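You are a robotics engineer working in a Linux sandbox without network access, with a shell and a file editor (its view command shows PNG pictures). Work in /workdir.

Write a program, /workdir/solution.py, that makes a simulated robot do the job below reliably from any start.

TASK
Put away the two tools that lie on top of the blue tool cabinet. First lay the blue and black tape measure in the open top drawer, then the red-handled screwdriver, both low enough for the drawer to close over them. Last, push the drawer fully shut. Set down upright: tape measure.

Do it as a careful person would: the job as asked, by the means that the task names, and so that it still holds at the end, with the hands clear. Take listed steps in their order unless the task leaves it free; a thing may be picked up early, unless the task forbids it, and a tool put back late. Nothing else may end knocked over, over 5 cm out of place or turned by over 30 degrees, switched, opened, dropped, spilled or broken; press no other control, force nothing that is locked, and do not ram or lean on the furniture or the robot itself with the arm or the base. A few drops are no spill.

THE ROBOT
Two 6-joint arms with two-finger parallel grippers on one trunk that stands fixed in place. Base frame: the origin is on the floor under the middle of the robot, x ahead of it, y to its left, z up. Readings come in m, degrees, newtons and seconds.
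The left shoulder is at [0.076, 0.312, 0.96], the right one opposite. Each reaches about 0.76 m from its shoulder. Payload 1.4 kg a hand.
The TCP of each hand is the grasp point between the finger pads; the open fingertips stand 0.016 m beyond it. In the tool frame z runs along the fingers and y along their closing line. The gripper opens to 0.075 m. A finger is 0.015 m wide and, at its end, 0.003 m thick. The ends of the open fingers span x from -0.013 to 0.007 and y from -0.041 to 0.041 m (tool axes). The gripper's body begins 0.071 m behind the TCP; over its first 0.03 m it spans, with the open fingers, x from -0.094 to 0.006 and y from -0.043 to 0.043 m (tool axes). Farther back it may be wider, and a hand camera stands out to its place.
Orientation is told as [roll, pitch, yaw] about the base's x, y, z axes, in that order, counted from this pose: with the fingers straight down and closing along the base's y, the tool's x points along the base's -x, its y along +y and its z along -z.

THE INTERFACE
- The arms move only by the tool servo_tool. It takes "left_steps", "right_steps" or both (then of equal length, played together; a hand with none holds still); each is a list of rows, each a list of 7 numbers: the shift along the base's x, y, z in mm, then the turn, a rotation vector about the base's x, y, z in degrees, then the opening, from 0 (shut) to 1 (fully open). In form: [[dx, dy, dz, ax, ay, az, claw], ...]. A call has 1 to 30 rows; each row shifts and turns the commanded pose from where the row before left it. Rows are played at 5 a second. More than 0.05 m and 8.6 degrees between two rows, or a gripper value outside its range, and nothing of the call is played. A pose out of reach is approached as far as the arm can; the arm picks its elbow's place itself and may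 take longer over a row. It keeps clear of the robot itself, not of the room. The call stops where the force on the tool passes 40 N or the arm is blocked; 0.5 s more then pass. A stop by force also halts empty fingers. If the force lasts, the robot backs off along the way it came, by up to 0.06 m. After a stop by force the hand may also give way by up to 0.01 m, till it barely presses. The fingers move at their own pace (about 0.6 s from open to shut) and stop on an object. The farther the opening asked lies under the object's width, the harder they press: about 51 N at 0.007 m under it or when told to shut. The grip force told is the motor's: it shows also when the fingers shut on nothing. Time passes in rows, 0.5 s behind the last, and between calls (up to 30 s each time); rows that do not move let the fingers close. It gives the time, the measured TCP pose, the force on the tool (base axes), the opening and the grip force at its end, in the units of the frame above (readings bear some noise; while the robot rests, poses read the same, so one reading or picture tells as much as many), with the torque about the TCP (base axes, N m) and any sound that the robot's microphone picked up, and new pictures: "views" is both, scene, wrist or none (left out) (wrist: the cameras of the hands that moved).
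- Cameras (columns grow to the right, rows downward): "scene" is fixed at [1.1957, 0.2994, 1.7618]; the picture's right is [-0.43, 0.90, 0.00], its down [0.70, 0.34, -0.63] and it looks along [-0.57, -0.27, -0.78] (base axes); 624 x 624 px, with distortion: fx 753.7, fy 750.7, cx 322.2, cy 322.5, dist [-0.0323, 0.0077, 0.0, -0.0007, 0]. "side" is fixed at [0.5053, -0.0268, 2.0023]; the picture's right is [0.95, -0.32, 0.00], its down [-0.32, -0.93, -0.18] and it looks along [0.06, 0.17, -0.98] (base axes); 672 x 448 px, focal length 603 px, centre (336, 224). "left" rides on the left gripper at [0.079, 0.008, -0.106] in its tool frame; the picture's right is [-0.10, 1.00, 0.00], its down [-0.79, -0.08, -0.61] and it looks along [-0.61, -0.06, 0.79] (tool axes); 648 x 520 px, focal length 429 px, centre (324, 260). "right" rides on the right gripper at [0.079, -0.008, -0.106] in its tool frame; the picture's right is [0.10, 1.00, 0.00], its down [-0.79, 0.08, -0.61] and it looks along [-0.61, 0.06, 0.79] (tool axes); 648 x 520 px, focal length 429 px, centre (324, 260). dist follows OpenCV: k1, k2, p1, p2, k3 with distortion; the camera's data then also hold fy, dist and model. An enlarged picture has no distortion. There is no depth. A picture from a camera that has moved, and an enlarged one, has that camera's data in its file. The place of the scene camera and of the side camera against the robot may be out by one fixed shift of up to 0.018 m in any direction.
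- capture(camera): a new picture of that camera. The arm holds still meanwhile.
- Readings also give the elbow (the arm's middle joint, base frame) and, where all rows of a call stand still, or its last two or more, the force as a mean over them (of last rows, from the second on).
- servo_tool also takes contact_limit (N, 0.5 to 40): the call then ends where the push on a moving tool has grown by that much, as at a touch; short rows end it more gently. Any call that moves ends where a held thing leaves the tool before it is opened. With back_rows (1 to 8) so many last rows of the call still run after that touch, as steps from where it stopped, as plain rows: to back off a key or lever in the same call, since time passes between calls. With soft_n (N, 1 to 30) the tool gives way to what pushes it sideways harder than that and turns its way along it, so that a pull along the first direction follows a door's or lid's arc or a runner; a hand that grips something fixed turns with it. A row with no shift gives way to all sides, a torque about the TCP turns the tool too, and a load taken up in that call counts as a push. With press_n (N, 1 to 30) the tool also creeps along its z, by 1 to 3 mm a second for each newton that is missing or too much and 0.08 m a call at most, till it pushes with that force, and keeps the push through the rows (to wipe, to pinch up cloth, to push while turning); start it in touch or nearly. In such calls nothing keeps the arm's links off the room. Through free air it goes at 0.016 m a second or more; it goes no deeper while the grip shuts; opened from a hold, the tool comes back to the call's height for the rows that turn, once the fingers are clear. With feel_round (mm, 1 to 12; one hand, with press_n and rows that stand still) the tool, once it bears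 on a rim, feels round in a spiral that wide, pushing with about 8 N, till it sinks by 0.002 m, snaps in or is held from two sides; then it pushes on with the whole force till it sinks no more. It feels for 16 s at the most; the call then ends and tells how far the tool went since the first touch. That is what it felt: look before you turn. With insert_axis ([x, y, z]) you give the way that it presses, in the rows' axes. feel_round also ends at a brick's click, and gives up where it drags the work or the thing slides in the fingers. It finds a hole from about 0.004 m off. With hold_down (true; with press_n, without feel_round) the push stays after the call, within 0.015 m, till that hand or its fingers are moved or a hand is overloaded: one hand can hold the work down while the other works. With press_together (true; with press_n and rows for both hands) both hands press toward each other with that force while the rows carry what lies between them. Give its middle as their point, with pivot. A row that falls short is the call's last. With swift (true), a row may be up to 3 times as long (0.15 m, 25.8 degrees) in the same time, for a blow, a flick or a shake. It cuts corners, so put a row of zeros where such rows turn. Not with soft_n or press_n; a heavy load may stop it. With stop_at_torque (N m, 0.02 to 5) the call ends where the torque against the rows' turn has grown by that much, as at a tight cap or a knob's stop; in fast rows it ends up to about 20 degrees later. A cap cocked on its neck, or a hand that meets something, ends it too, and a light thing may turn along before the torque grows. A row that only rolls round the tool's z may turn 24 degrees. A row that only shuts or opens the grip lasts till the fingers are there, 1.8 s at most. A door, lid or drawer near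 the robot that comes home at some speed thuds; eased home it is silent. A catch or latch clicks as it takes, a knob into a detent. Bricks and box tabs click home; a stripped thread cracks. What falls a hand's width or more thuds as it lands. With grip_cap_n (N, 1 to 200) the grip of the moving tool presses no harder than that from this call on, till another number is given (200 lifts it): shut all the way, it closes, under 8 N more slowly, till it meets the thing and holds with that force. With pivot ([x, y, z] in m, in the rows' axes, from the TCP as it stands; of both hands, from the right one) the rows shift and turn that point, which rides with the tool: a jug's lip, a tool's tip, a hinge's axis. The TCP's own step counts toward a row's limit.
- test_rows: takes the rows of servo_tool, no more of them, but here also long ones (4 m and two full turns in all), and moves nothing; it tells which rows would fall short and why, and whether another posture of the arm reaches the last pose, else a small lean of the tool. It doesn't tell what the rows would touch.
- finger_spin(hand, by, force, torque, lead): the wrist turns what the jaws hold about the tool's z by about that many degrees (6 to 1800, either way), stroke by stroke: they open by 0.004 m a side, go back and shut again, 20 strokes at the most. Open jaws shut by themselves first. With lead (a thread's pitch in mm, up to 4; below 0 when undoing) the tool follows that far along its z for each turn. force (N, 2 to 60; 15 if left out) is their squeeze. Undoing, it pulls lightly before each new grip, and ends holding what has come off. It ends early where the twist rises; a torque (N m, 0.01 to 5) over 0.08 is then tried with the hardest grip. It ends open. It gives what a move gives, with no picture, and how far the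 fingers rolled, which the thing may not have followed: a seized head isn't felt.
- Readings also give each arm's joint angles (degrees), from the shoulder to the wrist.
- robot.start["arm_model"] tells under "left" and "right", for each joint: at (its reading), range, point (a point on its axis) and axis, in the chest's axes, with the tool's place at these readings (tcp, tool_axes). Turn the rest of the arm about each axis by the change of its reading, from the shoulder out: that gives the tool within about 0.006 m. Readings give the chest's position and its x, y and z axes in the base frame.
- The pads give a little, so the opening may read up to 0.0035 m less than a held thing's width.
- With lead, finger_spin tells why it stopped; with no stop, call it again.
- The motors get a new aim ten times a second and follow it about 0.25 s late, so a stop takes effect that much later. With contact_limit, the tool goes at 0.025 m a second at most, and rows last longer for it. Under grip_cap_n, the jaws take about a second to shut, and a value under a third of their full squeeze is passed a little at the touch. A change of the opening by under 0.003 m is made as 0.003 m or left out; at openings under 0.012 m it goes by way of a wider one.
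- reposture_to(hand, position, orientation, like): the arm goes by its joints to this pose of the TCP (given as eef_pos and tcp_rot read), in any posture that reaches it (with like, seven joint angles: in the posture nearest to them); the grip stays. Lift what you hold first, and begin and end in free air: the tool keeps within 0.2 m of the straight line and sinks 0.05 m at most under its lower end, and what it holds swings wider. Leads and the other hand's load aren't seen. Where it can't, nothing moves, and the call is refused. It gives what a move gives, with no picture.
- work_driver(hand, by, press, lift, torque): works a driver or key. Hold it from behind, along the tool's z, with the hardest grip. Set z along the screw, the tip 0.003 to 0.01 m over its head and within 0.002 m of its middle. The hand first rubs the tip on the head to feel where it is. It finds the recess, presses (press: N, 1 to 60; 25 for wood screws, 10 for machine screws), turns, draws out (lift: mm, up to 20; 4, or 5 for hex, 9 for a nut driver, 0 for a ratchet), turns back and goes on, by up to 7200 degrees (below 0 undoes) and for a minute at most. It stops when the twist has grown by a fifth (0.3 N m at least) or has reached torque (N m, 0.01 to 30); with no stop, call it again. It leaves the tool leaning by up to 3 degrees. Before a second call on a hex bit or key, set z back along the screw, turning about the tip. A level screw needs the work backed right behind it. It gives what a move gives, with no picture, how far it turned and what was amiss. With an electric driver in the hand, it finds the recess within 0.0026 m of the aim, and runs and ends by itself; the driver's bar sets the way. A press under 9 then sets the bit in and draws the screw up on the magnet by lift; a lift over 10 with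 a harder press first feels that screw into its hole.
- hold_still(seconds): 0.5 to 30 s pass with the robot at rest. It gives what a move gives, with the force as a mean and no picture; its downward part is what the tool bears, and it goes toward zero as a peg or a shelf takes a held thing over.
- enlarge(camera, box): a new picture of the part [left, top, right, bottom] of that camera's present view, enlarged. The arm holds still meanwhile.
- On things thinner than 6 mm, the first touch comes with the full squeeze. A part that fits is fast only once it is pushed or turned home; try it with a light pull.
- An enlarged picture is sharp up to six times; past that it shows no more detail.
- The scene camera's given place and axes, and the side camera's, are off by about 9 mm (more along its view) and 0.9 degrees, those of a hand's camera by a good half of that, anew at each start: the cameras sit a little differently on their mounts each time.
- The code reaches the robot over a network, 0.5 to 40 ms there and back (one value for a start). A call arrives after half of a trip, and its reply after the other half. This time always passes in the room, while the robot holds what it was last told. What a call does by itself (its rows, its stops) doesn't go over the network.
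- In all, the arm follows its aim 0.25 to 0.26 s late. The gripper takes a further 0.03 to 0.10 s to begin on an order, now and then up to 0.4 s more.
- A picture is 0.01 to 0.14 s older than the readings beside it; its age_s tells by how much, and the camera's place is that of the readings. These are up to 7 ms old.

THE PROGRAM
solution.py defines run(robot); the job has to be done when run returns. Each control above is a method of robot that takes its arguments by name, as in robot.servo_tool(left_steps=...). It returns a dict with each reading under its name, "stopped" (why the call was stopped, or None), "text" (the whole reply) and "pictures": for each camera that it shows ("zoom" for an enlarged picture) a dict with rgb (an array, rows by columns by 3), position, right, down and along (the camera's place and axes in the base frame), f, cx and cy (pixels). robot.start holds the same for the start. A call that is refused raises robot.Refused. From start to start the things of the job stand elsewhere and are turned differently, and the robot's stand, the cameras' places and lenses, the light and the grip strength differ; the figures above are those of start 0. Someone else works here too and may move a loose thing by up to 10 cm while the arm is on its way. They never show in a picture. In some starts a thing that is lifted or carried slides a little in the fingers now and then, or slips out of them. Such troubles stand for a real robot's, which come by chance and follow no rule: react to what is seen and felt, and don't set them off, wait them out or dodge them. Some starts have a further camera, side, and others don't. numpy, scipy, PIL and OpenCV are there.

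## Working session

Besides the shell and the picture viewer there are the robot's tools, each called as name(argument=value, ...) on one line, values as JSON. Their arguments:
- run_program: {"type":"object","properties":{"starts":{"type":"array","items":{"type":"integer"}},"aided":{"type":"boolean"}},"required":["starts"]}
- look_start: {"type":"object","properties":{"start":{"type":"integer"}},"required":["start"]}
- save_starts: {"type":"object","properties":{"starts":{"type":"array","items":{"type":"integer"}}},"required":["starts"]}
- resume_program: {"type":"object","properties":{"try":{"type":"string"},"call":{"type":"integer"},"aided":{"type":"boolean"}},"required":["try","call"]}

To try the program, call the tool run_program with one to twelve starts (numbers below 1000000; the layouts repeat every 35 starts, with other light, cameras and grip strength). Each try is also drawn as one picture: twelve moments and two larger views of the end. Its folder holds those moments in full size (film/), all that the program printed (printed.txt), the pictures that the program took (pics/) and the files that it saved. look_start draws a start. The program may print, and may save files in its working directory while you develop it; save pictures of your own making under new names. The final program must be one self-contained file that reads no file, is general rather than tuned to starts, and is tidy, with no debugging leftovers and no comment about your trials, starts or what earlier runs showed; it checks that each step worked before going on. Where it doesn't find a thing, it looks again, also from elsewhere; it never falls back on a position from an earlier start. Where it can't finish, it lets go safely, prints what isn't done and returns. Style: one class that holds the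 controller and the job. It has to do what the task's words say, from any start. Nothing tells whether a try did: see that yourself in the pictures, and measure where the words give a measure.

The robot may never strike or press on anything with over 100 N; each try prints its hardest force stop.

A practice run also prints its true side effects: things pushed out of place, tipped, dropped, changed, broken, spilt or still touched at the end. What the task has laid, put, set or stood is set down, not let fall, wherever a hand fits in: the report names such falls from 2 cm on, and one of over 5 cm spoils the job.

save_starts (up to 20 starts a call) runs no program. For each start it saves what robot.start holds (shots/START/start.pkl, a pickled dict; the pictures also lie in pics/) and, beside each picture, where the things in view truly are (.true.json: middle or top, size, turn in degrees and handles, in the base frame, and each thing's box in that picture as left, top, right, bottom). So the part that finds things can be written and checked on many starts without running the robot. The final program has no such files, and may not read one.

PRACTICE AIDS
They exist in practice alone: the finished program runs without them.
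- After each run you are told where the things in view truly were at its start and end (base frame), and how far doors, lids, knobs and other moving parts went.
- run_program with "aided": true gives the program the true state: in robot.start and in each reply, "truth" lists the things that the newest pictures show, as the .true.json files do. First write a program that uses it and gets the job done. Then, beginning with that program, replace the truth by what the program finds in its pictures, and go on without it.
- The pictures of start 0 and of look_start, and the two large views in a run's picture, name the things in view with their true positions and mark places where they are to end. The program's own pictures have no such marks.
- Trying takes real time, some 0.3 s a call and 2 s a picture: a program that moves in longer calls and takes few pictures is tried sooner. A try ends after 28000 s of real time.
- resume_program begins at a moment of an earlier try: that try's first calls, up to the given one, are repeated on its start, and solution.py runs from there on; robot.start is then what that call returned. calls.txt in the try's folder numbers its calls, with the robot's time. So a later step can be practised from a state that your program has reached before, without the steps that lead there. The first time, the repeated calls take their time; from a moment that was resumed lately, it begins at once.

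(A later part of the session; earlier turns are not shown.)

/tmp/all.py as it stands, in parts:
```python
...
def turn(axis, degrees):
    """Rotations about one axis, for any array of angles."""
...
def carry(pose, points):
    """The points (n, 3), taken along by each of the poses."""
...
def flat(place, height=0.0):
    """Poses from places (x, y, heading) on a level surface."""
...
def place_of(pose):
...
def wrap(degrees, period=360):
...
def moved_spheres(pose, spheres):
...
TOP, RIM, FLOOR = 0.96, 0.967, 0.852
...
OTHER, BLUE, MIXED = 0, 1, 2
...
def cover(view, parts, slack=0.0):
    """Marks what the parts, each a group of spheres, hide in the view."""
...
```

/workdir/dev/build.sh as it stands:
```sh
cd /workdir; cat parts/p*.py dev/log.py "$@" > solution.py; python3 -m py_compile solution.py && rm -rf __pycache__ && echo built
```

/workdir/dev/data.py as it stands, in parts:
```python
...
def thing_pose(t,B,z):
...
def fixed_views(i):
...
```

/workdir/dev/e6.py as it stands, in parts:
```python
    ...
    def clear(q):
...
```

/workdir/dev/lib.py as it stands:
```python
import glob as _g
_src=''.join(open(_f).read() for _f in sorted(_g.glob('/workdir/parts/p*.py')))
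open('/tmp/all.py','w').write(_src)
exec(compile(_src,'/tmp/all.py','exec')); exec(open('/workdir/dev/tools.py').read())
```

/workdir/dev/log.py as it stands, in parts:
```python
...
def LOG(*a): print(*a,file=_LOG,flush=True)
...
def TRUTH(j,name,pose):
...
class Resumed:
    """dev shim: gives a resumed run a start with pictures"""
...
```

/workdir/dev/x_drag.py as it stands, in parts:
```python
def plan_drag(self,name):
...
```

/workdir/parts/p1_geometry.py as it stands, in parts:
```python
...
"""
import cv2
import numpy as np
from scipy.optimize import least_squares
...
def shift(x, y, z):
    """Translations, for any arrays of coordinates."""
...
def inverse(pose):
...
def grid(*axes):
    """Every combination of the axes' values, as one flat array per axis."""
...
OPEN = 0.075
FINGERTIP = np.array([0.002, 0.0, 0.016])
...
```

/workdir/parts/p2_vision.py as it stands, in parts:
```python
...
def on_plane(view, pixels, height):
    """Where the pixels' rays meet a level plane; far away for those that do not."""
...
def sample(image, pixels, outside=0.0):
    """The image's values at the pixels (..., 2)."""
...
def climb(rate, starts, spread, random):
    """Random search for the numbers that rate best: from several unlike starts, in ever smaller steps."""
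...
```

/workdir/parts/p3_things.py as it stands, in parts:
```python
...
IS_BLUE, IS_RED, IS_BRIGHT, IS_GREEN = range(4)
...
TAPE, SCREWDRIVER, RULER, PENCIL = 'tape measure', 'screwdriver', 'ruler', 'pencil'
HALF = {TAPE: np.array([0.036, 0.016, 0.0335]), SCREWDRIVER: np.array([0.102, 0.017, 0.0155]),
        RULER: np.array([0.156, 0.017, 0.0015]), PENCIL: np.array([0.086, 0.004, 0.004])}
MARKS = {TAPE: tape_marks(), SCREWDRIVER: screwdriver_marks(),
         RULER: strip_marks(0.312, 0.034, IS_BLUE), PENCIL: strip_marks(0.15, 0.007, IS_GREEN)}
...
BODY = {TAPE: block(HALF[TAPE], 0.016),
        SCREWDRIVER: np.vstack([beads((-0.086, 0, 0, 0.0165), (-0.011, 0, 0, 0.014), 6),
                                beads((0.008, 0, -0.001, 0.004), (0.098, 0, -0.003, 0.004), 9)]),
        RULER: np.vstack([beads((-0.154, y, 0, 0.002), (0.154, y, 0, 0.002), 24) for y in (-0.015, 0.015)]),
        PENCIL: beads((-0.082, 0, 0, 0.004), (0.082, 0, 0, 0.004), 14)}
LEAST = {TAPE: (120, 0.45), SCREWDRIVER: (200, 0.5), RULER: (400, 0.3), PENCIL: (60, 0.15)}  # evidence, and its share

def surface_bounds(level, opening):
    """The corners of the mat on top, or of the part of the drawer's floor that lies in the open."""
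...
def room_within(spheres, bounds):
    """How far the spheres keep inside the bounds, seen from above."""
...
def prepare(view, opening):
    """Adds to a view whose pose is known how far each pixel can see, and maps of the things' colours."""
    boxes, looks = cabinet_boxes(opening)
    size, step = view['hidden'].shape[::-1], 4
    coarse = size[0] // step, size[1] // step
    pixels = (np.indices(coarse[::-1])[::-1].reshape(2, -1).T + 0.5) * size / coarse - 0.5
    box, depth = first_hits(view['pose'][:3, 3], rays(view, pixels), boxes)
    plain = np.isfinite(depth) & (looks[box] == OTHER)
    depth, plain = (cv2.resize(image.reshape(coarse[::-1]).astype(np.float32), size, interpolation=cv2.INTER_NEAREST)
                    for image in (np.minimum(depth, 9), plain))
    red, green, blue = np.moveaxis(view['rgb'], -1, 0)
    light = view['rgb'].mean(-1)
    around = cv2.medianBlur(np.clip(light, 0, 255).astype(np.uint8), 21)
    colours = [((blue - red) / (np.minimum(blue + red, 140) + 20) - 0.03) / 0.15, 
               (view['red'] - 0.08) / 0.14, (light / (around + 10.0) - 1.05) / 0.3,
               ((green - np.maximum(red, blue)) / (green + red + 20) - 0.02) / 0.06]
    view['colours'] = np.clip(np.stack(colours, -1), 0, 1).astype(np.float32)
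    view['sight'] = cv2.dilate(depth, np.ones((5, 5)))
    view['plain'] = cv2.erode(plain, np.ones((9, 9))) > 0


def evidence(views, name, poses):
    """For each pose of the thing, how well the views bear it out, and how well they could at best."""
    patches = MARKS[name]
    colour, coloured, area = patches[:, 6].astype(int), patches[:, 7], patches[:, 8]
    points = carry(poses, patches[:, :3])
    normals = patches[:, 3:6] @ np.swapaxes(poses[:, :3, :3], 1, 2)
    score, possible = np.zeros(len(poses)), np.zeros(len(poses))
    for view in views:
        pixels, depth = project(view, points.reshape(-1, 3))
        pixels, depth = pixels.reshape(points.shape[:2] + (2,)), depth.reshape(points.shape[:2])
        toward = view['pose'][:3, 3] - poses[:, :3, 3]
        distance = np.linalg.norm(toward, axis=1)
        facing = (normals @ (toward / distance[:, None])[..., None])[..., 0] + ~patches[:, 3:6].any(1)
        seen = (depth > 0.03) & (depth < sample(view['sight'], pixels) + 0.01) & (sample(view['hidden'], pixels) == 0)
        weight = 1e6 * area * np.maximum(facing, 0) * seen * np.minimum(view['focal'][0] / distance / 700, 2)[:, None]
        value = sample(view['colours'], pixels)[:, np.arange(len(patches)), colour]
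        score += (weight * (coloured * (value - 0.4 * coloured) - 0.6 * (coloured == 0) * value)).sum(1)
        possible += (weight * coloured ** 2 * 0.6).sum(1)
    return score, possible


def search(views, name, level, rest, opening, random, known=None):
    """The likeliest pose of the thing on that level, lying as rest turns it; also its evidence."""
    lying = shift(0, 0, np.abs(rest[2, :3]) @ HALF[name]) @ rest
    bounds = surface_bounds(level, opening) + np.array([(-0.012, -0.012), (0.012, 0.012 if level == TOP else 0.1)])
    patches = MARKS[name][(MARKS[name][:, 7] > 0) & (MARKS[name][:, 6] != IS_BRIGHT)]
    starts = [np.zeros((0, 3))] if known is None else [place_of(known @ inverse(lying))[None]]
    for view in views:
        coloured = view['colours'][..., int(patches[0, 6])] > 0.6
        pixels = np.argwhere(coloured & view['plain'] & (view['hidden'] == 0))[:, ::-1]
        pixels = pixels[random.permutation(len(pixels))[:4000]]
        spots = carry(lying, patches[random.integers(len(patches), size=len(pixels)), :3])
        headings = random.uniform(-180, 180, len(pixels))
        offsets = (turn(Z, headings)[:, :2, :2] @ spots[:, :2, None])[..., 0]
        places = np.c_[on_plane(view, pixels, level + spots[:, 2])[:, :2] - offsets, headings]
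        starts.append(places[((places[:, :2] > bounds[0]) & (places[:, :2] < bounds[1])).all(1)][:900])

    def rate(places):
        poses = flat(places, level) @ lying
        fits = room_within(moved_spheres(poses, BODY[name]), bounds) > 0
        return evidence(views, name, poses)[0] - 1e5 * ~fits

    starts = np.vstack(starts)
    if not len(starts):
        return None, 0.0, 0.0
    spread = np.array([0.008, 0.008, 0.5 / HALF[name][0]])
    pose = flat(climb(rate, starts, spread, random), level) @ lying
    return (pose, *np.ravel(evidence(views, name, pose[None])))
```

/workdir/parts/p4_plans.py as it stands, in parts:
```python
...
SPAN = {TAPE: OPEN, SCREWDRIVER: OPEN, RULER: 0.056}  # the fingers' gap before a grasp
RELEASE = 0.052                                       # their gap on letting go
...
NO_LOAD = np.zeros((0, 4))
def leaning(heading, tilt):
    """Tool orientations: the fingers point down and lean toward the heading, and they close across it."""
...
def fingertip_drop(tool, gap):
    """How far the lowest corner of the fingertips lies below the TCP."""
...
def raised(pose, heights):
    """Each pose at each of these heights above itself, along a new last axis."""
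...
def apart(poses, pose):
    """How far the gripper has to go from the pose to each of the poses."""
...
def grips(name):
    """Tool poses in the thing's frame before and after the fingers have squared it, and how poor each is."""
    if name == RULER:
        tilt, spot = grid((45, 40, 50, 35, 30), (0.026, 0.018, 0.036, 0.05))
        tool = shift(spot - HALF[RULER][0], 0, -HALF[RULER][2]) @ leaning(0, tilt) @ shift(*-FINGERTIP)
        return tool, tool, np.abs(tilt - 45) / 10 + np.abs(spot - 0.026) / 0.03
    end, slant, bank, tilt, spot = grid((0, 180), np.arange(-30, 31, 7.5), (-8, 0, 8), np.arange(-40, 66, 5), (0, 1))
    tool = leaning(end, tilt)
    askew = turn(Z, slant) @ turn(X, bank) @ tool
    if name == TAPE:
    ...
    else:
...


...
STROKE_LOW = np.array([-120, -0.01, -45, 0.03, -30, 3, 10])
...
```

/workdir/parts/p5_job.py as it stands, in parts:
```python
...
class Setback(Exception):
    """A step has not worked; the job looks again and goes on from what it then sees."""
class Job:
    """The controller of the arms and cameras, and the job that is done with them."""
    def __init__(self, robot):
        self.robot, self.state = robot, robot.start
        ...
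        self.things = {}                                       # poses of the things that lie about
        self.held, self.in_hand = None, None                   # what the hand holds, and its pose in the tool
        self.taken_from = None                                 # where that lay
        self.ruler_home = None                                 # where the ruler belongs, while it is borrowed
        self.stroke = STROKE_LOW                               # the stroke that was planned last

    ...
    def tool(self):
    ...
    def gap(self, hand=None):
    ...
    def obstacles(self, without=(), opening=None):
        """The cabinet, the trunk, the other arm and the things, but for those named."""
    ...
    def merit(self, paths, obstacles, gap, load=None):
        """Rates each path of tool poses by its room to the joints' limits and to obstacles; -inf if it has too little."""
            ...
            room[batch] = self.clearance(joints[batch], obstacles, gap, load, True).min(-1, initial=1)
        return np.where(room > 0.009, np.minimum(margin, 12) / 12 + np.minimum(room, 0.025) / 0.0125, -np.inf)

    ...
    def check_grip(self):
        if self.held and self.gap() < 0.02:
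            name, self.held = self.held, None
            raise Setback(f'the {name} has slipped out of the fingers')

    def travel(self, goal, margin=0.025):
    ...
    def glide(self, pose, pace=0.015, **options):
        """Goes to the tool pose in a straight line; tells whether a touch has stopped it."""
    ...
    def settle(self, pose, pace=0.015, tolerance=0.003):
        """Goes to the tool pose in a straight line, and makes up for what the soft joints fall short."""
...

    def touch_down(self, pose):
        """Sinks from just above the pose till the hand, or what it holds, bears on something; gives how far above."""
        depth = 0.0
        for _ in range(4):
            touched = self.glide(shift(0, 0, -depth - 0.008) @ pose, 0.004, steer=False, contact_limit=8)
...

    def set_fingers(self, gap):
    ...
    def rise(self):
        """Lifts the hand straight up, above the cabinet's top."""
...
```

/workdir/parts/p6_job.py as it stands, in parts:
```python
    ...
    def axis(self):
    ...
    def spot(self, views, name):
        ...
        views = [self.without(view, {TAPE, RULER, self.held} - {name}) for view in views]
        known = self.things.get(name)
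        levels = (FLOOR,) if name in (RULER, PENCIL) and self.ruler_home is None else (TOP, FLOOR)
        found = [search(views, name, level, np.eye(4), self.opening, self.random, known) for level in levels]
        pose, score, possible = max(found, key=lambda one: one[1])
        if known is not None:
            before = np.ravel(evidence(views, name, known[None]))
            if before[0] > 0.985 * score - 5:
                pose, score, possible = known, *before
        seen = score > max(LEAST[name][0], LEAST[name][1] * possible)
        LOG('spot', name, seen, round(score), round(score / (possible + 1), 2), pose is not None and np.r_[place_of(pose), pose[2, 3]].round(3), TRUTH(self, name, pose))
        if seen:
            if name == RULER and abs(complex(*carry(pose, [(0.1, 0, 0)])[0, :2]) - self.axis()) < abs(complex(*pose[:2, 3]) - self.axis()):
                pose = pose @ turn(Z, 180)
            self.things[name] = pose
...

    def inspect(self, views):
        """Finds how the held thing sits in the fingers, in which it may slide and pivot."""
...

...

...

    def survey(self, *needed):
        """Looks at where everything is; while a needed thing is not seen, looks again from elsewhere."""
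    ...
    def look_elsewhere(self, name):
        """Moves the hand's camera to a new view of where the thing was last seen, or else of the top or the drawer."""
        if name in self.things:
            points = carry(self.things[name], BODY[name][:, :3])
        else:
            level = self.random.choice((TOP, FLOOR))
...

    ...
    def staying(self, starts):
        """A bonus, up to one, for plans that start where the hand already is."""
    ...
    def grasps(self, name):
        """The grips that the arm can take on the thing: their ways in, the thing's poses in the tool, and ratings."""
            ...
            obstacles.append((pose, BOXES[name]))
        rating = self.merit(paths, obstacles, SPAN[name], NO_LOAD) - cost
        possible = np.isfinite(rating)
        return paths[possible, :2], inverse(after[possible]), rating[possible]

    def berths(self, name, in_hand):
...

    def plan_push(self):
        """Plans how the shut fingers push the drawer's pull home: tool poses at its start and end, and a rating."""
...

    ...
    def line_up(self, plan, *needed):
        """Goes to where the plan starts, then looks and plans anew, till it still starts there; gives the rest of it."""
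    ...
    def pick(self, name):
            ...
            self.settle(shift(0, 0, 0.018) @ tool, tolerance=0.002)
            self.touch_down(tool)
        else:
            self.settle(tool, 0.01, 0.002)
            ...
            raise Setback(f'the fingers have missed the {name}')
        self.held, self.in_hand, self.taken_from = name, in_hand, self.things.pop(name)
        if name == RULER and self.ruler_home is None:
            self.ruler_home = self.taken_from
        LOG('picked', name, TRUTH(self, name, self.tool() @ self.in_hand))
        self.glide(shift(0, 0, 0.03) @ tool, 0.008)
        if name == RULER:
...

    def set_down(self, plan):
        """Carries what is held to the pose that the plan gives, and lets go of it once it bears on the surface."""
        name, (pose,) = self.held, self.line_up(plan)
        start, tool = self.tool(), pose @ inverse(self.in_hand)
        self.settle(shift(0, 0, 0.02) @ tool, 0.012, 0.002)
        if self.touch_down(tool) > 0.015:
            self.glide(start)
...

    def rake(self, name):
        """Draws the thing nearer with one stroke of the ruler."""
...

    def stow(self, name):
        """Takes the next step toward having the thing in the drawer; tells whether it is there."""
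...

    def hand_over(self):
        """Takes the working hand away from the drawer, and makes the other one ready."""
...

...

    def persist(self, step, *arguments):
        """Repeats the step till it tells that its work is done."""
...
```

```bash
cd /workdir && cp -r parts /tmp/parts_ctx3 && cat dev/t_things.py && python3 - <<'E'
import re
p='parts/p3_things.py'; s=open(p).read()
i=s.index('def search(')
s=s[:i]+'''def lying(name, numbers):
    """Poses from six numbers each: a place, the height of the thing's lowest corner, its pitch and its roll."""
    attitude = turn(Y, numbers[..., 4]) @ turn(X, numbers[..., 5])
    return flat(numbers[..., :3], numbers[..., 3] + np.abs(attitude[..., 2, :3]) @ HALF[name]) @ attitude


def attitude_of(name, pose):
    """The height of the thing's lowest corner, its pitch and its roll."""
    up = pose[2, :3]
    return np.r_[pose[2, 3] - np.abs(up) @ HALF[name], np.degrees([-np.arcsin(up[X]), np.arctan2(up[Y], up[Z])])]


def guesses(views, name, attitudes, random):
    """Numbers for poses in these attitudes, each of which puts a coloured mark on a pixel of its colour."""
    patches, found = MARKS[name][(MARKS[name][:, 7] > 0) & (MARKS[name][:, 6] != IS_BRIGHT)], []
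    for view in views:
        coloured = view['colours'][..., int(patches[0, 6])] > 0.6
        pixels = np.argwhere(coloured & view['plain'] & (view['hidden'] == 0))[:, ::-1]
        pixels = random.choice(pixels, min(4 * len(pixels), 500 * len(attitudes)))
        numbers = np.c_[0 * pixels, random.uniform(-180, 180, len(pixels)), random.choice(attitudes, len(pixels))]
        spots = carry(lying(name, numbers), random.choice(patches, (len(pixels), 1))[..., :3])[:, 0]
        numbers[:, :2] = on_plane(view, pixels, spots[:, 2])[:, :2] - spots[:, :2]
        found.append(numbers)
    return np.vstack(found)


def search(views, name, known, opening, random):
    """The likeliest pose of the thing, and its evidence.

    It most likely lies where it was known to be, else at rest somewhere else, and least likely as after a fall."""
    slide = np.array([0.008, 0.008, 0.5 / HALF[name][0], 1e-9, 1e-9, 1e-9])
    tumble = slide + (0, 0, 0, 0.004, 0.4 / HALF[name][0], 8 * (name == RULER))
    trials = [(guesses(views, name, AT_REST, random), slide, 1.0)]
    if name in FALLEN:
        trials.append((guesses(views, name, FALLEN[name], random), tumble, 0.8))
    if known is not None:
        nearby = np.r_[place_of(known), attitude_of(name, known)] + random.normal(size=(200, 6)) * slide
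        trials.append((nearby, slide, 1.5 if abs(known[2, 2]) > 0.999 else 0.8))

    def rate(numbers):
        on_top, in_drawer = (room_within(np.c_[numbers[:, None, :2], np.zeros((len(numbers), 1, 2))], bounds) > 0
                             for bounds in (surface_bounds(TOP, 0), surface_bounds(FLOOR, opening) + [(0, 0), (0, 0.1)]))
        level = numbers[:, 3]
        possible = on_top & (np.abs(level - TOP - 0.012) < 0.016) | in_drawer & (level > FLOOR - 0.004) & (level < 0.93)
        return evidence(views, name, lying(name, numbers))[0] - 1e5 * ~possible

    results = [(0.0, None, 0.0, 0.0)]
    for starts, spread, trust in trials:
        if len(starts):
            numbers = climb(rate, starts, spread, random)
            pose = lying(name, numbers)
            results.append((trust * rate(numbers[None])[0], pose, *np.ravel(evidence(views, name, pose[None]))))
    return max(results, key=lambda result: result[0])[1:]
'''
s=s.replace('''LEAST = {''','''AT_REST = [(TOP, 0, 0), (FLOOR, 0, 0)]  # attitudes: the height of the lowest corner, the pitch and the roll
FALLEN = {TAPE: [(level, 0, roll) for level in (TOP, FLOOR) for roll in (-90, 90)],
          SCREWDRIVER: [(TOP, -5, 0), (FLOOR, -15, 0), (FLOOR, 15, 0), (FLOOR, -35, 0), (FLOOR, 35, 0)],
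          RULER: [(TOP, 4, 0), (TOP, 12, 0), (0.9, 15, 0)] + [(FLOOR, pitch, 0) for pitch in (10, 18, 26, 34, 42)]}
LEAST = {''')
s=s.replace('''    plain = np.isfinite(depth) & (looks[box] == OTHER)
    depth, plain = (cv2.resize(image.reshape(coarse[::-1]).astype(np.float32), size, interpolation=cv2.INTER_NEAREST)
                    for image in (np.minimum(depth, 9), plain))
''','''    maps = np.minimum(depth, 9), np.isfinite(depth) & (looks[box] == OTHER), np.isfinite(depth) & (looks[box] != OTHER)
    depth, plain, painted = (cv2.resize(image.reshape(coarse[::-1]).astype(np.float32), size,
                                        interpolation=cv2.INTER_NEAREST) for image in maps)
''')
s=s.replace('''    view['plain'] = cv2.erode(plain, np.ones((9, 9))) > 0
''','''    view['plain'] = cv2.erode(plain, np.ones((9, 9))) > 0
    view['painted'] = cv2.dilate(painted, np.ones((5, 5)))
''')
s=s.replace('''        weight = 1e6 * area''','''        seen &= (colour != IS_BLUE) | (sample(view['painted'], pixels) == 0)
        weight = 1e6 * area''')
s=s.replace("- 0.03) / 0.15, \n","- 0.03) / 0.15,\n")
open(p,'w').write(s)
E
sed -n 44,58p parts/p2_vision.py; ls runs/012_start17/pics | tail -8; head -c 900 runs/012_start17/pics/$(ls runs/012_start17/pics | grep json | tail -1)
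```

```text
exec(open('dev/data.py').read())
import time,sys
rng=np.random.default_rng(0)
TN={TAPE:'tape measure',SCREWDRIVER:'cross screwdriver',RULER:'ruler',PENCIL:'pencil'}
for i in range(20):
    V,t,B=fixed_views(i); t0=time.time()
    for v in V: prepare(v,.3)
    line=[]
    for sub in (V,V[:1]):
      for n,lv in ((TAPE,TOP),(SCREWDRIVER,TOP),(RULER,FLOOR),(PENCIL,FLOOR))[:4 if len(sub)==2 else 3]:
        p,sc,ps=search(sub,n,lv,np.eye(4),.3,rng)
        tp=place_of(thing_pose(t[TN[n]],B,lv)) if TN[n] in t else {RULER:[-.074,-.1197,16],PENCIL:[-.152,-.2347,0]}[n]
        if p is None: line.append('none'.ljust(20)); continue
        d=place_of(p)-tp; d[2]=wrap(d[2],360 if lv==TOP else 180)
        line.append('%3.0f%4.0f%4.0f %4d %.2f'%(d[0]*1000,d[1]*1000,d[2],sc,sc/(ps+1)))
    print('%2d'%i,*line,'%.1fs'%(time.time()-t0),sep='|')
def on_plane(view, pixels, height):
    """Where the pixels' rays meet a level plane; far away for those that do not."""
    origin, direction = view['pose'][:3, 3], rays(view, pixels)
    depth = (height - origin[2]) / np.where(np.abs(direction[:, 2]) < 1e-6, 1e-6, direction[:, 2])
    return origin + direction * np.where(depth > 0, depth, 99)[:, None]


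def sample(image, pixels, outside=0.0):
    """The image's values at the pixels (..., 2)."""
    listed = np.asarray(pixels, np.float32).reshape(-1, 2)
    padded = np.pad(listed, ((0, 1000 - len(listed) % 1000), (0, 0))).reshape(-1, 1000, 2)
    values = cv2.remap(image, padded, None, cv2.INTER_LINEAR, borderValue=(outside,) * 4)
    return values.reshape((-1,) + image.shape[2:])[:len(listed)].reshape(np.shape(pixels)[:-1] + image.shape[2:])


197_left.json
197_left.png
199_scene.json
199_scene.png
200_side.json
200_side.png
201_left.json
201_left.png
{"position": [0.3781, 0.2175, 1.2486], "right": [0.3383, 0.4813, 0.8087], "down": [-0.3528, -0.7318, 0.5831], "along": [0.8725, -0.4826, -0.0777], "f": 428.9, "cx": 324.0, "cy": 260.0, "age_s": 0.043}
```

```bash
cd /workdir && python3 - <<'E'
p='parts/p3_things.py'; s=open(p).read()
i=s.index('def search(')
s=s[:i]+'''def supported(numbers, opening):
    """Whether the numbers put the thing's middle over the top or in the drawer, at a height at which it can lie there."""
    place, level = numbers[:, :2], numbers[:, 3]
    top, drawer = surface_bounds(TOP, 0), surface_bounds(FLOOR, opening) + [(0, 0), (0, 0.1)]
    on_top, in_drawer = (((place > low) & (place < high)).all(1) for low, high in (top, drawer))
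    return on_top & (level > TOP - 0.004) & (level < TOP + 0.03) | in_drawer & (level > FLOOR - 0.004) & (level < 0.93)


def search(views, name, known, opening, random):
    """The likeliest pose of the thing, and its evidence.

    It most likely lies where it was known to be, else at rest somewhere else, and least likely as after a fall."""
    slide = np.array([0.008, 0.008, 0.5 / HALF[name][0], 1e-9, 1e-9, 1e-9])
    tumble = slide + (name != TAPE) * np.array([0, 0, 0, 0.004, 0.4 / HALF[name][0], 8 * (name == RULER)])
    results = [(0.0, None, 0.0, 0.0)]

    def rate(numbers):
        rating, possible = np.full(len(numbers), -1e5), supported(numbers, opening)
        rating[possible] = evidence(views, name, lying(name, numbers[possible]))[0]
        return rating

    def follow(starts, spread, trust):
        if len(starts):
            best = climb(rate, starts, spread, random)[None]
            results.append((trust * rate(best)[0], lying(name, best)[0], *np.ravel(evidence(views, name, lying(name, best)))))

    if known is not None:
        numbers = np.r_[place_of(known), attitude_of(name, known)]
        at_rest = np.abs((numbers[3:] - AT_REST) * (1000, 1, 1)).max(1).min() < 0.1
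        spread = slide if at_rest else tumble
        follow(numbers + random.normal(size=(200, 6)) * spread, spread, 1.5 if at_rest else 0.8)
    _, _, score, possible = results[-1]
    if score < max(3 * LEAST[name][0], 0.6 * possible):
        follow(guesses(views, name, AT_REST, random), slide, 1.0)
        if name in FALLEN:
            follow(guesses(views, name, FALLEN[name], random), tumble, 0.8)
    return max(results, key=lambda result: result[0])[1:]
'''
open(p,'w').write(s)
E
cat > dev/t_things.py <<'E'
exec(open('dev/data.py').read())
import time,sys
rng=np.random.default_rng(0)
TN={TAPE:'tape measure',SCREWDRIVER:'cross screwdriver',RULER:'ruler',PENCIL:'pencil'}
for i in range(20):
    V,t,B=fixed_views(i); t0=time.time()
    for v in V: prepare(v,.3)
    line=[]
    for sub in (V,V[:1]):
      for n,lv in ((TAPE,TOP),(SCREWDRIVER,TOP),(RULER,FLOOR),(PENCIL,FLOOR))[:4 if len(sub)==2 else 3]:
        p,sc,ps=search(sub,n,None,.3,rng)
        tp=place_of(thing_pose(t[TN[n]],B,lv)) if TN[n] in t else {RULER:[-.074,-.1197,16],PENCIL:[-.152,-.2347,0]}[n]
        if p is None: line.append('none'.ljust(17)); continue
        d=place_of(p)-tp; d[2]=wrap(d[2],360 if lv==TOP else 180); a=attitude_of(n,p)
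        line.append('%3.0f%4.0f %4d %.2f%s'%(np.hypot(*d[:2])*1000,d[2],sc,sc/(ps+1),' ' if abs(a[0]-lv)+abs(a[1])+abs(a[2])<1e-3 else '*'))
    print('%2d'%i,*line,'%.1fs'%(time.time()-t0),sep='|')
E
export OMP_NUM_THREADS=1 OPENBLAS_NUM_THREADS=1; python3 dev/t_things.py
```

```text
 0|262 176  755 0.56*|  2  -1 1946 0.97 |  4  -0 6290 0.66 | 14   1  323 0.36 |259   9  390 0.66*|  1  -0 1217 1.00 |  4  -1 3489 0.72 |1.8s
 1|  3  -6  445 0.79 |  2  -0 1156 0.97 |  3  -1 3598 0.58 |  5   1  171 0.29 |352 114  407 0.72*|  3  -1  641 0.96 |  3  -1 2097 0.63 |1.3s
 2|345  90  612 0.46*|  4  -1 1451 0.99 |  2  -1 5613 0.60 |  4   1  370 0.38 |394-179  454 0.66*|  4  -1  774 0.97 | 27   6 4294 0.78*|1.7s
 3|316 100  510 0.47*|  2   0 1386 0.95 |  2  -1 4628 0.61 | 12   0  235 0.32 |312 -11  533 0.70*|  3  -2 1025 0.97 |  1  -1 3535 0.67 |1.8s
 4|  1  -3  830 0.96 |  4  -1 1090 0.96 |  4  -1 4139 0.56 | 12   1  266 0.34 |  1  -7  713 1.00 |  4  -1  613 0.93 |  3  -1 2793 0.60 |1.7s
 5|383-122  444 0.43*|  2  -1 1712 0.97 |  4  -0 6784 0.68 | 12   1  359 0.36 |384 -34  545 0.70*|  3  -1  895 0.99 | 22   6 4580 0.81*|1.6s
 6|  3  -7  629 0.84 |  3   1 1058 0.89 |  2  -0 4419 0.66 | 13   1  164 0.26 |  1 169  419 0.91 |  3   3  596 0.89 |  3  -0 2486 0.69 |1.4s
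 7|357 -67  184 0.17*|  2  -1 1398 0.87 |  3  -1 4865 0.67 |  4  -0  251 0.36 |373 -45  378 0.51*|  4  -2  802 0.98 |  4  -1 2143 0.66 |1.4s
 8|  3   1  780 0.78 |  1   1 1417 0.97 |  2  -1 5192 0.62 |  4   0  285 0.35 |338 165  380 0.70*|  1   0  779 0.97 |  4  -0 2739 0.62 |1.4s
 9|  3   3  772 0.87 |  2  -0 1387 0.90 |  3  -0 4438 0.61 | 16   1  245 0.35 |269  31  453 0.69*|  4   0  852 0.90 |  4  -1 2531 0.66 |1.7s
10|  4  -7  592 0.73 |  5   1 1143 0.92 |  1  -1 4276 0.67 |  6  -0  209 0.35 |233 -86  456 0.78*|  4   1  641 0.92 |  4  -0 2099 0.71 |1.6s
11|  1  -6  760 0.79 |  3  -0 1418 0.97 |  2  -1 3577 0.63 |  3   1  159 0.37 |  5  -8  583 0.98 |  4  -2  686 0.99 |132   8 1088 0.76*|1.6s
12|367  63  604 0.56*|  2  -2 1455 0.88 |  5  -1 4201 0.60 | 11   1  227 0.34 |362 148  347 0.61*|  4  -2  949 0.96 |  3  -1 2190 0.69 |1.7s
13|  2   2  413 0.80 |  3   0 1462 0.97 |  0  -1 4831 0.62 |  5   0  281 0.38 |440  35  547 0.77*|  3   2  914 1.00 |  3  -1 2788 0.65 |1.5s
14|  3   2  933 0.88 |  3   1 1352 0.88 |  5  -1 3236 0.58 | 12   1  155 0.36 |  3  -2  765 0.90 |  7   1  700 0.83 |  6  -2  959 0.64 |1.6s
15|  1  -2  722 0.82 |  2  -1 1264 0.94 |  2  -1 3670 0.63 |  5  -1  167 0.37 |  4  -5  528 0.92 |  4  -0  638 0.93 | 16  -3 1672 0.67*|1.6s
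16|  1   7  839 0.95 |  3   0 1417 0.98 |  5  -1 3661 0.64 |none             |  1   8  607 1.03 |  2   0  855 0.97 |  5  -1 2707 0.66 |1.4s
17|  2   2  833 0.86 |  3   1 1381 0.94 |  3  -1 4626 0.56 |  4  -0  310 0.38 | 15  98  450 0.75*|  3   1  668 0.90 |102  11 3001 0.76*|1.6s
18|317  69  779 0.52*|  2  -1 1918 0.99 |  1  -1 7501 0.71 |  4   1  104 0.10 |317-120  498 0.71*|  3  -2 1062 0.98 |  2  -1 4235 0.74 |1.4s
19|  3   3  752 0.81 |  4   2 1345 0.78 |  3  -1 5179 0.64 |  5   1  264 0.34 |  0   4  486 0.87 |  5   3  912 0.98 |  3  -1 2395 0.71 |1.7s
```

```bash
cd /workdir && python3 - <<'E'
p='parts/p3_things.py'; s=open(p).read()
s=s.replace("def search(views, name, known, opening, random):","def search(views, name, known, may_have_fallen, opening, random):")
s=s.replace("        if name in FALLEN:\n","        if may_have_fallen and name in FALLEN:\n")
open(p,'w').write(s)
p='dev/t_things.py'; s=open(p).read()
s=s.replace("p,sc,ps=search(sub,n,None,.3,rng)","""W=[dict(v,hidden=v['hidden'].copy()) for v in sub]
        if n==TAPE:
            for v in W: cover(v,[moved_spheres(flat([-.074,-.123,16],FLOOR),BODY[RULER])],.007)
        p,sc,ps=search(W,n,None,n==TAPE,.3,rng)""")
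open(p,'w').write(s)
E
export OMP_NUM_THREADS=1 OPENBLAS_NUM_THREADS=1; python3 dev/t_things.py | cut -d'|' -f1,2,6,8
```

```text
 0|  4  -2  616 0.63 |  6  -4  483 0.80 |  4  -1 3489 0.72 
 1|  4  -6  445 0.79 |  2  -5  295 0.78 |  3  -1 2097 0.63 
 2|  4   4  882 0.84 |  4   5  630 0.90 |  2  -0 3251 0.62 
 3|  1  -0  531 0.73 |  1  -1  369 0.79 |  1  -1 3536 0.67 
 4|  1  -2  831 0.96 |  2  -7  713 1.00 |  4  -1 2801 0.60 
 5|  3  -1  561 0.71 |  4   6  312 0.76 |  5  -0 3454 0.66 
 6|  3  -7  629 0.84 |  1 168  419 0.91 |  2  -0 2486 0.69 
 7|  3  -4  611 0.72 |  5  -7  448 0.80 | 20  -0 1526 0.47 
 8|  3   1  780 0.78 |  3   0  542 0.87 |  4  -1 2737 0.62 
 9|  3   2  772 0.87 |  4   5  537 0.93 |  4  -1 2531 0.66 
10|  4  -7  592 0.73 |  4  -8  445 0.83 |  4  -0 2099 0.71 
11|  1  -6  760 0.79 |  5  -9  583 0.98 | 12  -6  792 0.60 
12|  2  -2  545 0.73 |  3   4  327 0.72 |  3  -1 2190 0.69 
13|  2   2  413 0.80 |  2   3  292 0.92 |  3  -0 2756 0.64 
14|  3   2  933 0.88 |  3  -2  765 0.90 | 11  -4  932 0.62 
15|  1  -1  722 0.82 |  4  -5  528 0.92 |  5  -1 1179 0.53 
16|  1   7  839 0.95 |  1   8  607 1.03 |  5  -0 2626 0.64 
17|  2   2  832 0.86 |  3   1  576 0.94 |  3  -1 2341 0.59 
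18|  2   4  781 0.88 |  9-173  181 0.45 |  1  -1 4256 0.74 
19|  3   3  752 0.81 |  0   5  486 0.87 |  9  -1 1878 0.55 
```

```bash
cd /workdir && sed -n 110,140p parts/p2_vision.py; sed -n 166,220p parts/p2_vision.py; sed -n 256,284p parts/p2_vision.py
```

```text
def cabinet_outline(view, opening):
    """Points on the cabinet's edges where the view has blue on one side only, and normals leaving the blue."""
    boxes, looks = cabinet_boxes(opening)
    points, directions = [], []
    for low, high in boxes[[0, 1, 2, 3, 4, 5, 11, 12, 15, 16]]:
        for axis, first, second in zip(*grid(range(3), (0, 1), (0, 1))):
            count = int((high - low)[axis] / (0.004 if axis == Y and high[Y] < 0 else 0.012))
            share = np.zeros((count, 3))
            share[:, axis] = (np.arange(count) + 0.5) / max(count, 1)
            share[:, (axis + 1) % 3], share[:, (axis + 2) % 3] = first, second
            points.append(low + share * (high - low))
            directions.append(np.tile(np.eye(3)[axis], (count, 1)))
    points, directions = np.vstack(points), np.vstack(directions)
    _, single = np.unique(points.round(4), axis=0, return_index=True)
    points, directions = points[single], directions[single]
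    origin, (pixels, depth) = view['pose'][:3, 3], project(view, points)
    seen = ((points[:, 2] > FLOOR) & (depth > 0.04) & (np.abs(pixels / view['centre'] - 1).max(1) < 1.3)
            & ((1 - first_hits(origin, points - origin, boxes)[1]) * depth < 0.005))
    points = points[seen]
    pixels, depth, normals = across(view, points, directions[seen])
    sides, misses = [], []
    for side in (-0.3, 0.3):
        box, hit = first_hits(origin, rays(view, pixels + side * normals), boxes)
        sides.append(np.where(np.isfinite(hit), looks[box], OTHER))
        misses.append(np.abs(hit - depth))
    edge = (sides[0] + sides[1] == BLUE) & (np.minimum(*misses) < 0.01)
    return points[edge], (normals * np.where(sides[0] == BLUE, 1, -1)[:, None])[edge]




def edge_strength(view, outline, poses, blur):
    """For each pose of the view, about how many of the outline's points lie on an edge of the blue."""
    if blur not in view:
        view[blur] = np.where(view['hidden'], np.nan, cv2.GaussianBlur(view['blue'], (0, 0), blur))
    points, normals = outline
    pixels, _ = project(view, points, poses)
    inner, outer = (sample(view[blur], pixels + side * (blur + 1) * normals, np.nan) for side in (-1, 1))
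    return np.clip(np.nan_to_num(inner - outer) / (0.25 / np.sqrt(blur + 1)), -0.5, 1).sum(-1)


def align(view, outline, expected, pivot, spread, random):
    """Searches for the view's pose that puts the outline on the picture's edges.

    Spread is how far it may well be from the expected pose: three angles about the pivot, three lengths."""
    scale = np.r_[np.radians(spread[:3]), spread[3:]]

    def posed(steps):
        return shift(*pivot) @ nudge(steps * scale) @ shift(*-pivot) @ expected

    best, view['pose'] = np.zeros(6), expected
    for blur, width in ((5, 1.3), (2.5, 0.4), (1, 0.15)):
        lines = [values[::2] for values in outline(view)]
        best = climb(lambda steps: edge_strength(view, lines, posed(steps), blur) - 0.7 * (steps ** 2).sum(1),
                     best + width * random.normal(size=(int(1500 * width), 6)), np.full(6, 0.4 * width), random)
        view['pose'] = posed(best)


def match_edges(view, outline, reach):
    """Notes in the view the picture's edges near the outline, and how much of the outline lies on one."""
    points, normals = outline(view)
    seen = in_picture(view, points)
    pixels, found = find_edges(view, points, normals, reach)
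    view['edges'] = tuple(values[found & seen] for values in (points, pixels, normals))
    view['count'] = int((np.abs(edge_errors(view, view['edges'], view['pose'])) < 2).sum())
    view['share'] = view['count'] / (seen.sum() + 3)


def register(view, outline, reaches, expected, spread):
    """Refines the view's pose on the outline; spread is as for align, with the angles about the camera."""
    scale = np.r_[np.radians(spread[:3]), spread[3:], 0.4]
    step = np.r_[difference(view['pose'], expected), 0]

    def errors(trial, reach):
        misses = edge_errors(view, view['edges'], advance(expected, trial[:6])) + trial[6]
        return np.r_[0.4 * softened(misses, max(0.8, reach / 3)), trial / scale]

    for reach in reaches:
        match_edges(view, outline, reach)
        step = least_squares(errors, step, x_scale=scale, max_nfev=25, args=(reach,)).x
        view['pose'] = advance(expected, step[:6])
    match_edges(view, outline, 2)




def drawer_opening(views):
    """How far the open drawer stands out, from the outline of its blue front."""
    openings, votes = np.arange(0.08, DRAWER_TRAVEL + 0.01, 0.001), 0
    for view in views:
        points, normals = cabinet_outline(view, 0.25)
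        front = points[:, 1] < -0.1
        votes += edge_strength(view, (points[front], normals[front]), shift(0, openings - 0.25, 0) @ view['pose'], 1)
    return openings[votes.argmax()]


def fit_cabinet(views, base, random):
    """Fits the fixed views to the cabinet, from a guess at the robot's pose; gives their agreement and the opening."""
    def rim(view):
        points, normals = cabinet_outline(view, 0.25)
        return points[points[:, 1] > -0.1], normals[points[:, 1] > -0.1]

    def whole(view):
        return cabinet_outline(view, opening)

    middle = np.array([0, 0.1, TOP])
    for view in views:
        align(view, rim, base @ view['given'], middle, (0.5, 0.5, 1.5, 0.05, 0.03, 0.012), random)
    opening = drawer_opening(views)
    for view in views:
        align(view, whole, view['pose'], middle, (0.4, 0.4, 0.4, 0.008, 0.005, 0.012), random)
        register(view, whole, (5, 3, 2), base @ view['given'], (0.5, 0.5, 3, 0.08, 0.08, 0.008))
    return sum(view['count'] * (1 - 0.4 / (view['share'] + 0.01)) for view in views), drawer_opening(views)
```

```bash
cd /workdir && python3 - <<'E'
p='parts/p6_job.py'; s=open(p).read()
def rep(a,b,n=1):
    global s
    assert s.count(a)>=1,a
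    s=s.replace(a,b)
i=s.index("        known = self.things.get(name)\n"); j=s.index("    def inspect(")
s=s[:i]+'''        known = self.things.get(name)
        pose, score, possible = search(views, name, known, known is not None or name in self.fallen, self.opening, self.random)
        seen = score > max(LEAST[name][0], LEAST[name][1] * possible)
        LOG('spot', name, seen, round(score), round(score / (possible + 1), 2), pose is not None and np.r_[place_of(pose), attitude_of(name, pose)].round(3), TRUTH(self, name, pose))
        if seen and name == RULER:
            outward = np.r_[pose[:2, 3] - (self.axis().real, self.axis().imag), 0]
            before = self.fallen.get(RULER, known)
            pose = pose @ turn(Z, 180 * (pose[:3, 0] @ (outward if before is None else before[:3, 0]) < 0))
        if seen:
            self.things[name] = pose
        return seen

'''+s[j:]
rep('''        if name in self.things:
            points = carry(self.things[name], BODY[name][:, :3])
''','''        pose = self.things.get(name, self.fallen.get(name))
        if pose is not None:
            points = carry(pose, BODY[name][:, :3])
''')
rep('''        rating = self.merit(paths, obstacles, SPAN[name], NO_LOAD) - cost
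''','''        rating = self.merit(paths, obstacles, SPAN[name], NO_LOAD) - cost
        if name == RULER and self.ruler_home is not None:
            rating += np.minimum(self.merit(raised(self.ruler_home @ after, (0, 0.08, 0.16)), obstacles, RELEASE), 0)
''')
rep('''    def plan_push(self):''','''    def plan_drag(self):
        """Plans how one fingertip presses on the fallen ruler and draws it nearer."""
        spot, swing, tilt, roll, veer, length = grid(np.linspace(-0.14, 0.1, 7), (-15, 0, 15), np.arange(28, 69, 5),
                                                     (-90, 90), np.arange(-60, 61, 20), (0.03, 0.06, 0.1))
        points = carry(self.things[RULER], np.outer(spot, (1, 0, 0)))
        level = np.where(points[:, 2] > TOP, TOP, FLOOR)
        borne = supported(np.c_[points, level], self.opening) & (points[:, 2] < level + 0.025)
        outward = np.angle(points[:, 0] + 1j * points[:, 1] - self.axis(), deg=True)
        tools = shift(*points.T) @ leaning(outward + swing, tilt) @ turn(Z, roll)
        tools = tools @ shift(0.0035, np.sign(tools[:, 2, 1]) * (OPEN / 2 + 0.003), -FINGERTIP[Z])
        ways = -length[:, None] * np.exp(1j * np.radians(outward + veer))[:, None] * (0, 0, 1 / 3, 2 / 3, 1, 1)
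        paths = (shift(ways.real, ways.imag, np.array((0.045, 0, 0, 0, 0, 0.045))) @ tools[:, None])[borne]
        rating = 30 * length * np.cos(np.radians(veer)) - 8 * spot + self.random.uniform(0, 0.3, len(spot))
        rating = rating[borne] + self.merit(paths, self.obstacles([RULER]), OPEN) + self.staying(paths[:, 0])
        if not np.isfinite(rating.max(initial=-np.inf)):
            raise Setback('the ruler has fallen out of reach')
        LOG('drag', [round(float(v[borne][rating.argmax()]), 2) for v in (spot, swing, tilt, roll, veer, length)])
        return paths[rating.argmax()][[0, 1, -2]]

    def plan_push(self):''')
rep('''            self.touch_down(tool)
        else:''','''            tool, aimed = shift(0, 0, min(self.touch_down(tool, 2) + 0.004, 0)) @ tool, tool
            in_hand = inverse(tool) @ aimed @ in_hand
        else:''')
rep('''        if name == RULER and self.ruler_home is None:
''','''        self.fallen.pop(name, None)
        if name == RULER and self.ruler_home is None:
''')
rep('''        start, tool = self.tool(), pose @ inverse(self.in_hand)
''','''        start, tool = self.tool(), pose @ inverse(self.in_hand)
        tool[2, 3] = max(tool[2, 3], attitude_of(name, pose)[0] + fingertip_drop(tool, self.gap()))
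''')
rep("if self.touch_down(tool) > 0.015:","if self.touch_down(tool, 4) > 0.015:")
i=s.index("    def stow(self"); j=s.index("    def hand_over(")
s=s[:i]+'''    def drag_ruler(self):
        self.set_fingers(OPEN)
        first, last = self.line_up(self.plan_drag, RULER)
        self.settle(shift(0, 0, 0.018) @ first, 0.01, 0.002)
        self.glide(shift(0, 0, -0.008) @ first, 0.005, steer=False)
        self.glide(shift(0, 0, -0.008) @ last, 0.006, steer=False)
        self.glide(shift(0, 0, 0.045) @ last)

    def fetch_ruler(self):
        """Takes the next step toward holding the ruler."""
        self.survey(RULER)
        if RULER in self.fallen and self.grasps(RULER)[2].max(initial=-np.inf) < -1.5:
            with suppress(Setback):
                self.drag_ruler()
                return
        self.pick(RULER)

    def return_ruler(self):
        """Takes the next step toward having the ruler lie where it belongs."""
        if self.held:
            self.set_down(self.plan_return)
        self.survey(RULER)
        away = inverse(self.ruler_home) @ self.things[RULER]
        if RULER in self.fallen or np.linalg.norm(away[:3, 3]) > 0.04 or away[0, 0] < np.cos(np.radians(20)):
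            self.fetch_ruler()
        else:
            self.ruler_home = None

    def stow(self, name):
        """Takes the next step toward having the thing set down in the drawer; tells whether that is done."""
        if self.held == name:
            self.set_down(self.plan_berth)
            return False
        self.survey(name)
        if name == TAPE and self.things[TAPE][2, 2] < 0.9:
            raise Setback('the tape measure has toppled')
        inside = self.things[name][2, 3] < TOP
        ease = self.grasps(name)[2].max(initial=-np.inf)
        LOG('stow', name, inside, round(ease, 2))
        if not inside and ease < (1.2 if self.held else 0):
            if not self.held:
                self.fetch_ruler()
            elif apart(inverse(self.in_hand), grips(RULER)[0][0]) > 0.06 and apart(self.taken_from, self.ruler_home) > 0.01:
                self.return_ruler()
            else:
                self.rake(name)
        elif self.ruler_home is not None:
            self.return_ruler()
        elif inside and (name not in self.fallen or ease == -np.inf):
            return True
        else:
            self.pick(name)
        return False

'''+s[j:]
i=s.index("    def persist(")
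s=s[:i]+'''    def let_go(self):
        """Lays down what is held, where it came from if possible, and lifts the hand clear."""
        for plan in (self.plan_return, self.plan_berth):
            with suppress(Setback):
                if self.held:
                    self.set_down(plan)
        with suppress(Setback):
            if self.held:
                self.glide(shift(0, 0, FLOOR - self.tool()[2, 3]) @ self.tool(), 0.004, contact_limit=8)
        self.held = None
        self.set_fingers(OPEN)
        with suppress(Setback):
            self.rise()

    def persist(self, step, *arguments):
        """Repeats the step till it tells that its work is done; after setbacks, plans may pass closer to things."""
        setbacks = []
        for _ in range(50):
            self.leeway = 0.009 if len(setbacks) < 3 else 0.004
            try:
                if step(*arguments):
                    return
            except Setback as setback:
                setbacks.append(setback)
                LOG('SETBACK', setback)
                if len(setbacks) > 7:
                    raise
                print(f'Trying again, as {setback}.')
        raise Setback('it takes too many attempts')

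    def work(self):
        to_do = {'put the tape measure away': (self.stow, TAPE), 'put the screwdriver away': (self.stow, SCREWDRIVER),
                 'shut the drawer': (self.shut_drawer,)}
        try:
            self.persist(self.get_ready)
            for name in list(to_do):
                self.persist(*to_do[name])
                del to_do[name]
            print('Both tools are in the drawer, and it is shut.')
        except (Setback, self.robot.Refused) as reason:
            if self.calibrated:
                self.let_go()
            undone = list(to_do) + ['lay the ruler back'] * (self.ruler_home is not None)
            print(f"Stopped, as {reason}. Not done: {', '.join(undone)}.")
        for name in self.fallen:
            print(f'The {name} has fallen and could not be set down again.')


def run(robot):
    Job(robot).work()
'''
open(p,'w').write(s)

p='parts/p5_job.py'; s=open(p).read()
rep('''        self.held, self.in_hand = None, None ''','''        self.fallen = {}                                       # where things slipped out that still lie as they fell
        self.held, self.in_hand = None, None ''')
rep('''        self.stroke = STROKE_LOW  ''','''        self.leeway = 0.009                                    # the least room that a plan may leave
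        self.stroke = STROKE_LOW  ''')
rep("np.where(room > 0.009,","np.where(room > self.leeway,")
rep('''            name, self.held = self.held, None
''','''            name, self.held = self.held, None
            self.fallen[name] = self.tool() @ self.in_hand
''')
rep("def touch_down(self, pose):","def touch_down(self, pose, tries):")
rep('''        depth = 0.0
        for _ in range(4):''','''        depth = 0.0
        for _ in range(tries):''')
open(p,'w').write(s)

p='parts/p4_plans.py'; s=open(p).read()
rep("grid((45, 40, 50, 35, 30), (0.026, 0.018, 0.036, 0.05))","grid((45, 40, 50, 35, 55, 30, 60, 20, 10), (0.026, 0.018, 0.036, 0.05, 0.075, 0.1, 0.13))")
rep("np.abs(tilt - 45) / 10 + np.abs(spot - 0.026) / 0.03","np.minimum(np.abs(tilt - 45) / 10 + np.abs(spot - 0.026) / 0.03, 3)")
open(p,'w').write(s)
p='parts/p1_geometry.py'; s=open(p).read()
rep('import cv2\n','from contextlib import suppress\n\nimport cv2\n')
open(p,'w').write(s)
E
cat > dev/x_resume.py <<'E'
def run(robot):
    if 'scene' in robot.start.get('pictures',{}): return Job(robot).work()
    j=Job(Resumed(robot)); j.ruler_home=flat([-.074,-.124,16],FLOOR+.0015); j.fallen[RULER]=flat([0,0,16],1.0)
    j.work()
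E
bash dev/build.sh dev/x_resume.py
```

```text
built
```

```bash
cd /workdir && python3 - <<'E'
def rep(a,b):
    global s
    assert s.count(a)>=1,a
    s=s.replace(a,b)
p='parts/p6_job.py'; s=open(p).read()
rep("if name == RULER and self.ruler_home is not None:\n            rating","if name == RULER and self.borrowed:\n            rating")
rep('''        self.held, self.in_hand, self.taken_from = name, in_hand, self.things.pop(name)
        self.fallen.pop(name, None)
        if name == RULER and self.ruler_home is None:
            self.ruler_home = self.taken_from
''','''        if name == RULER and not self.borrowed:
            self.ruler_home, self.borrowed = self.ruler_home if self.is_home(self.things[name]) else self.things[name], True
        self.held, self.in_hand, self.taken_from = name, in_hand, self.things.pop(name)
        self.fallen.pop(name, None)
''')
rep('''        away = inverse(self.ruler_home) @ self.things[RULER]
        if RULER in self.fallen or np.linalg.norm(away[:3, 3]) > 0.04 or away[0, 0] < np.cos(np.radians(20)):
            self.fetch_ruler()
        else:
            self.ruler_home = None
''','''        if RULER in self.fallen or not self.is_home(self.things[RULER]):
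            self.fetch_ruler()
        else:
            self.borrowed = False
''')
rep('''    def fetch_ruler(self):''','''    def is_home(self, ruler):
        away = inverse(self.ruler_home) @ ruler
        return np.linalg.norm(away[:3, 3]) < 0.04 and away[0, 0] > np.cos(np.radians(20))

    def fetch_ruler(self):''')
rep("apart(self.taken_from, self.ruler_home) > 0.01:","not self.is_home(self.taken_from):")
rep("elif self.ruler_home is not None:","elif self.borrowed:")
rep("(self.ruler_home is not None)","self.borrowed")
open(p,'w').write(s)
p='parts/p5_job.py'; s=open(p).read()
rep("        self.ruler_home = None                                 # where the ruler belongs, while it is borrowed\n","        self.ruler_home, self.borrowed = np.eye(4), False      # where the ruler belongs, and whether it is away\n")
open(p,'w').write(s)
E
cat > dev/x_resume.py <<'E'
def run(robot):
    if 'scene' in robot.start.get('pictures',{}): return Job(robot).work()
    j=Job(Resumed(robot)); j.ruler_home=flat([-.074,-.124,16],FLOOR+.0015); j.borrowed=True; j.fallen[RULER]=flat([0,0,16],1.0)
    j.work()
E
bash dev/build.sh dev/x_resume.py
```

```text
built
```

resume_program(try="012_start17", call=158, aided=true)

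```text
start 17: the program ran to its end; ended at 1314 s after 1040 calls; force stops 0; side effects: ruler was pushed out of place; ruler was dropped, not set down; picture: runs/015_start17/film.png
truly, at the start (base frame, m): tape measure middle [0.817, 0.306, 0.993], turned -131.0 degrees; top tool cabinet drawer inside top [0.672, 0.036, 0.852], turned -45.0 degrees; cross screwdriver middle [0.918, 0.112, 0.975], turned -43.0 degrees; top tool cabinet drawer middle [0.609, -0.027, 0.872], slid to 0.3 (shut 0.0, open 0.375); pencil middle [0.454, 0.032, 0.856], turned -45.0 degrees; hex key middle [0.623, 0.232, 0.855], turned -40.0 degrees; ruler middle [0.59, 0.058, 0.854], turned -29.0 degrees
truly, at the end (base frame, m): tape measure middle [0.554, -0.001, 0.886], turned 135.0 degrees; top tool cabinet drawer inside top [0.672, 0.036, 0.852], turned -45.0 degrees; cross screwdriver middle [0.859, 0.127, 0.972], turned -70.0 degrees; top tool cabinet drawer middle [0.609, -0.027, 0.872], slid to 0.2999 (shut 0.0, open 0.375); ruler middle [0.633, 0.243, 0.961], turned -50.0 degrees; hex key middle [0.623, 0.232, 0.855], turned -40.0 degrees; pencil middle [0.454, 0.032, 0.856], turned -45.0 degrees
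truly, parts that move: top tool cabinet drawer slides from 0 (shut) to 375 (open) mm: 300 at the start, 299.9 to 300 on the way, 299.9 at the end; second tool cabinet drawer slides from 0 (shut) to 375 (open) mm: 0 at the start, 0 to 0 on the way, 0 at the end; third tool cabinet drawer slides from 0 (shut) to 375 (open) mm: 0 at the start, 0 to 0 on the way, 0 at the end; fourth tool cabinet drawer slides from 0 (shut) to 375 (open) mm: 0 at the start, 0 to 0 on the way, 0 at the end
Trying again, as the ruler has slipped out of the fingers.
Trying again, as the ruler has slipped out of the fingers.
Stopped, as it takes too many attempts. Not done: put the screwdriver away, shut the drawer, lay the ruler back.
The ruler has fallen and could not be set down again.
```

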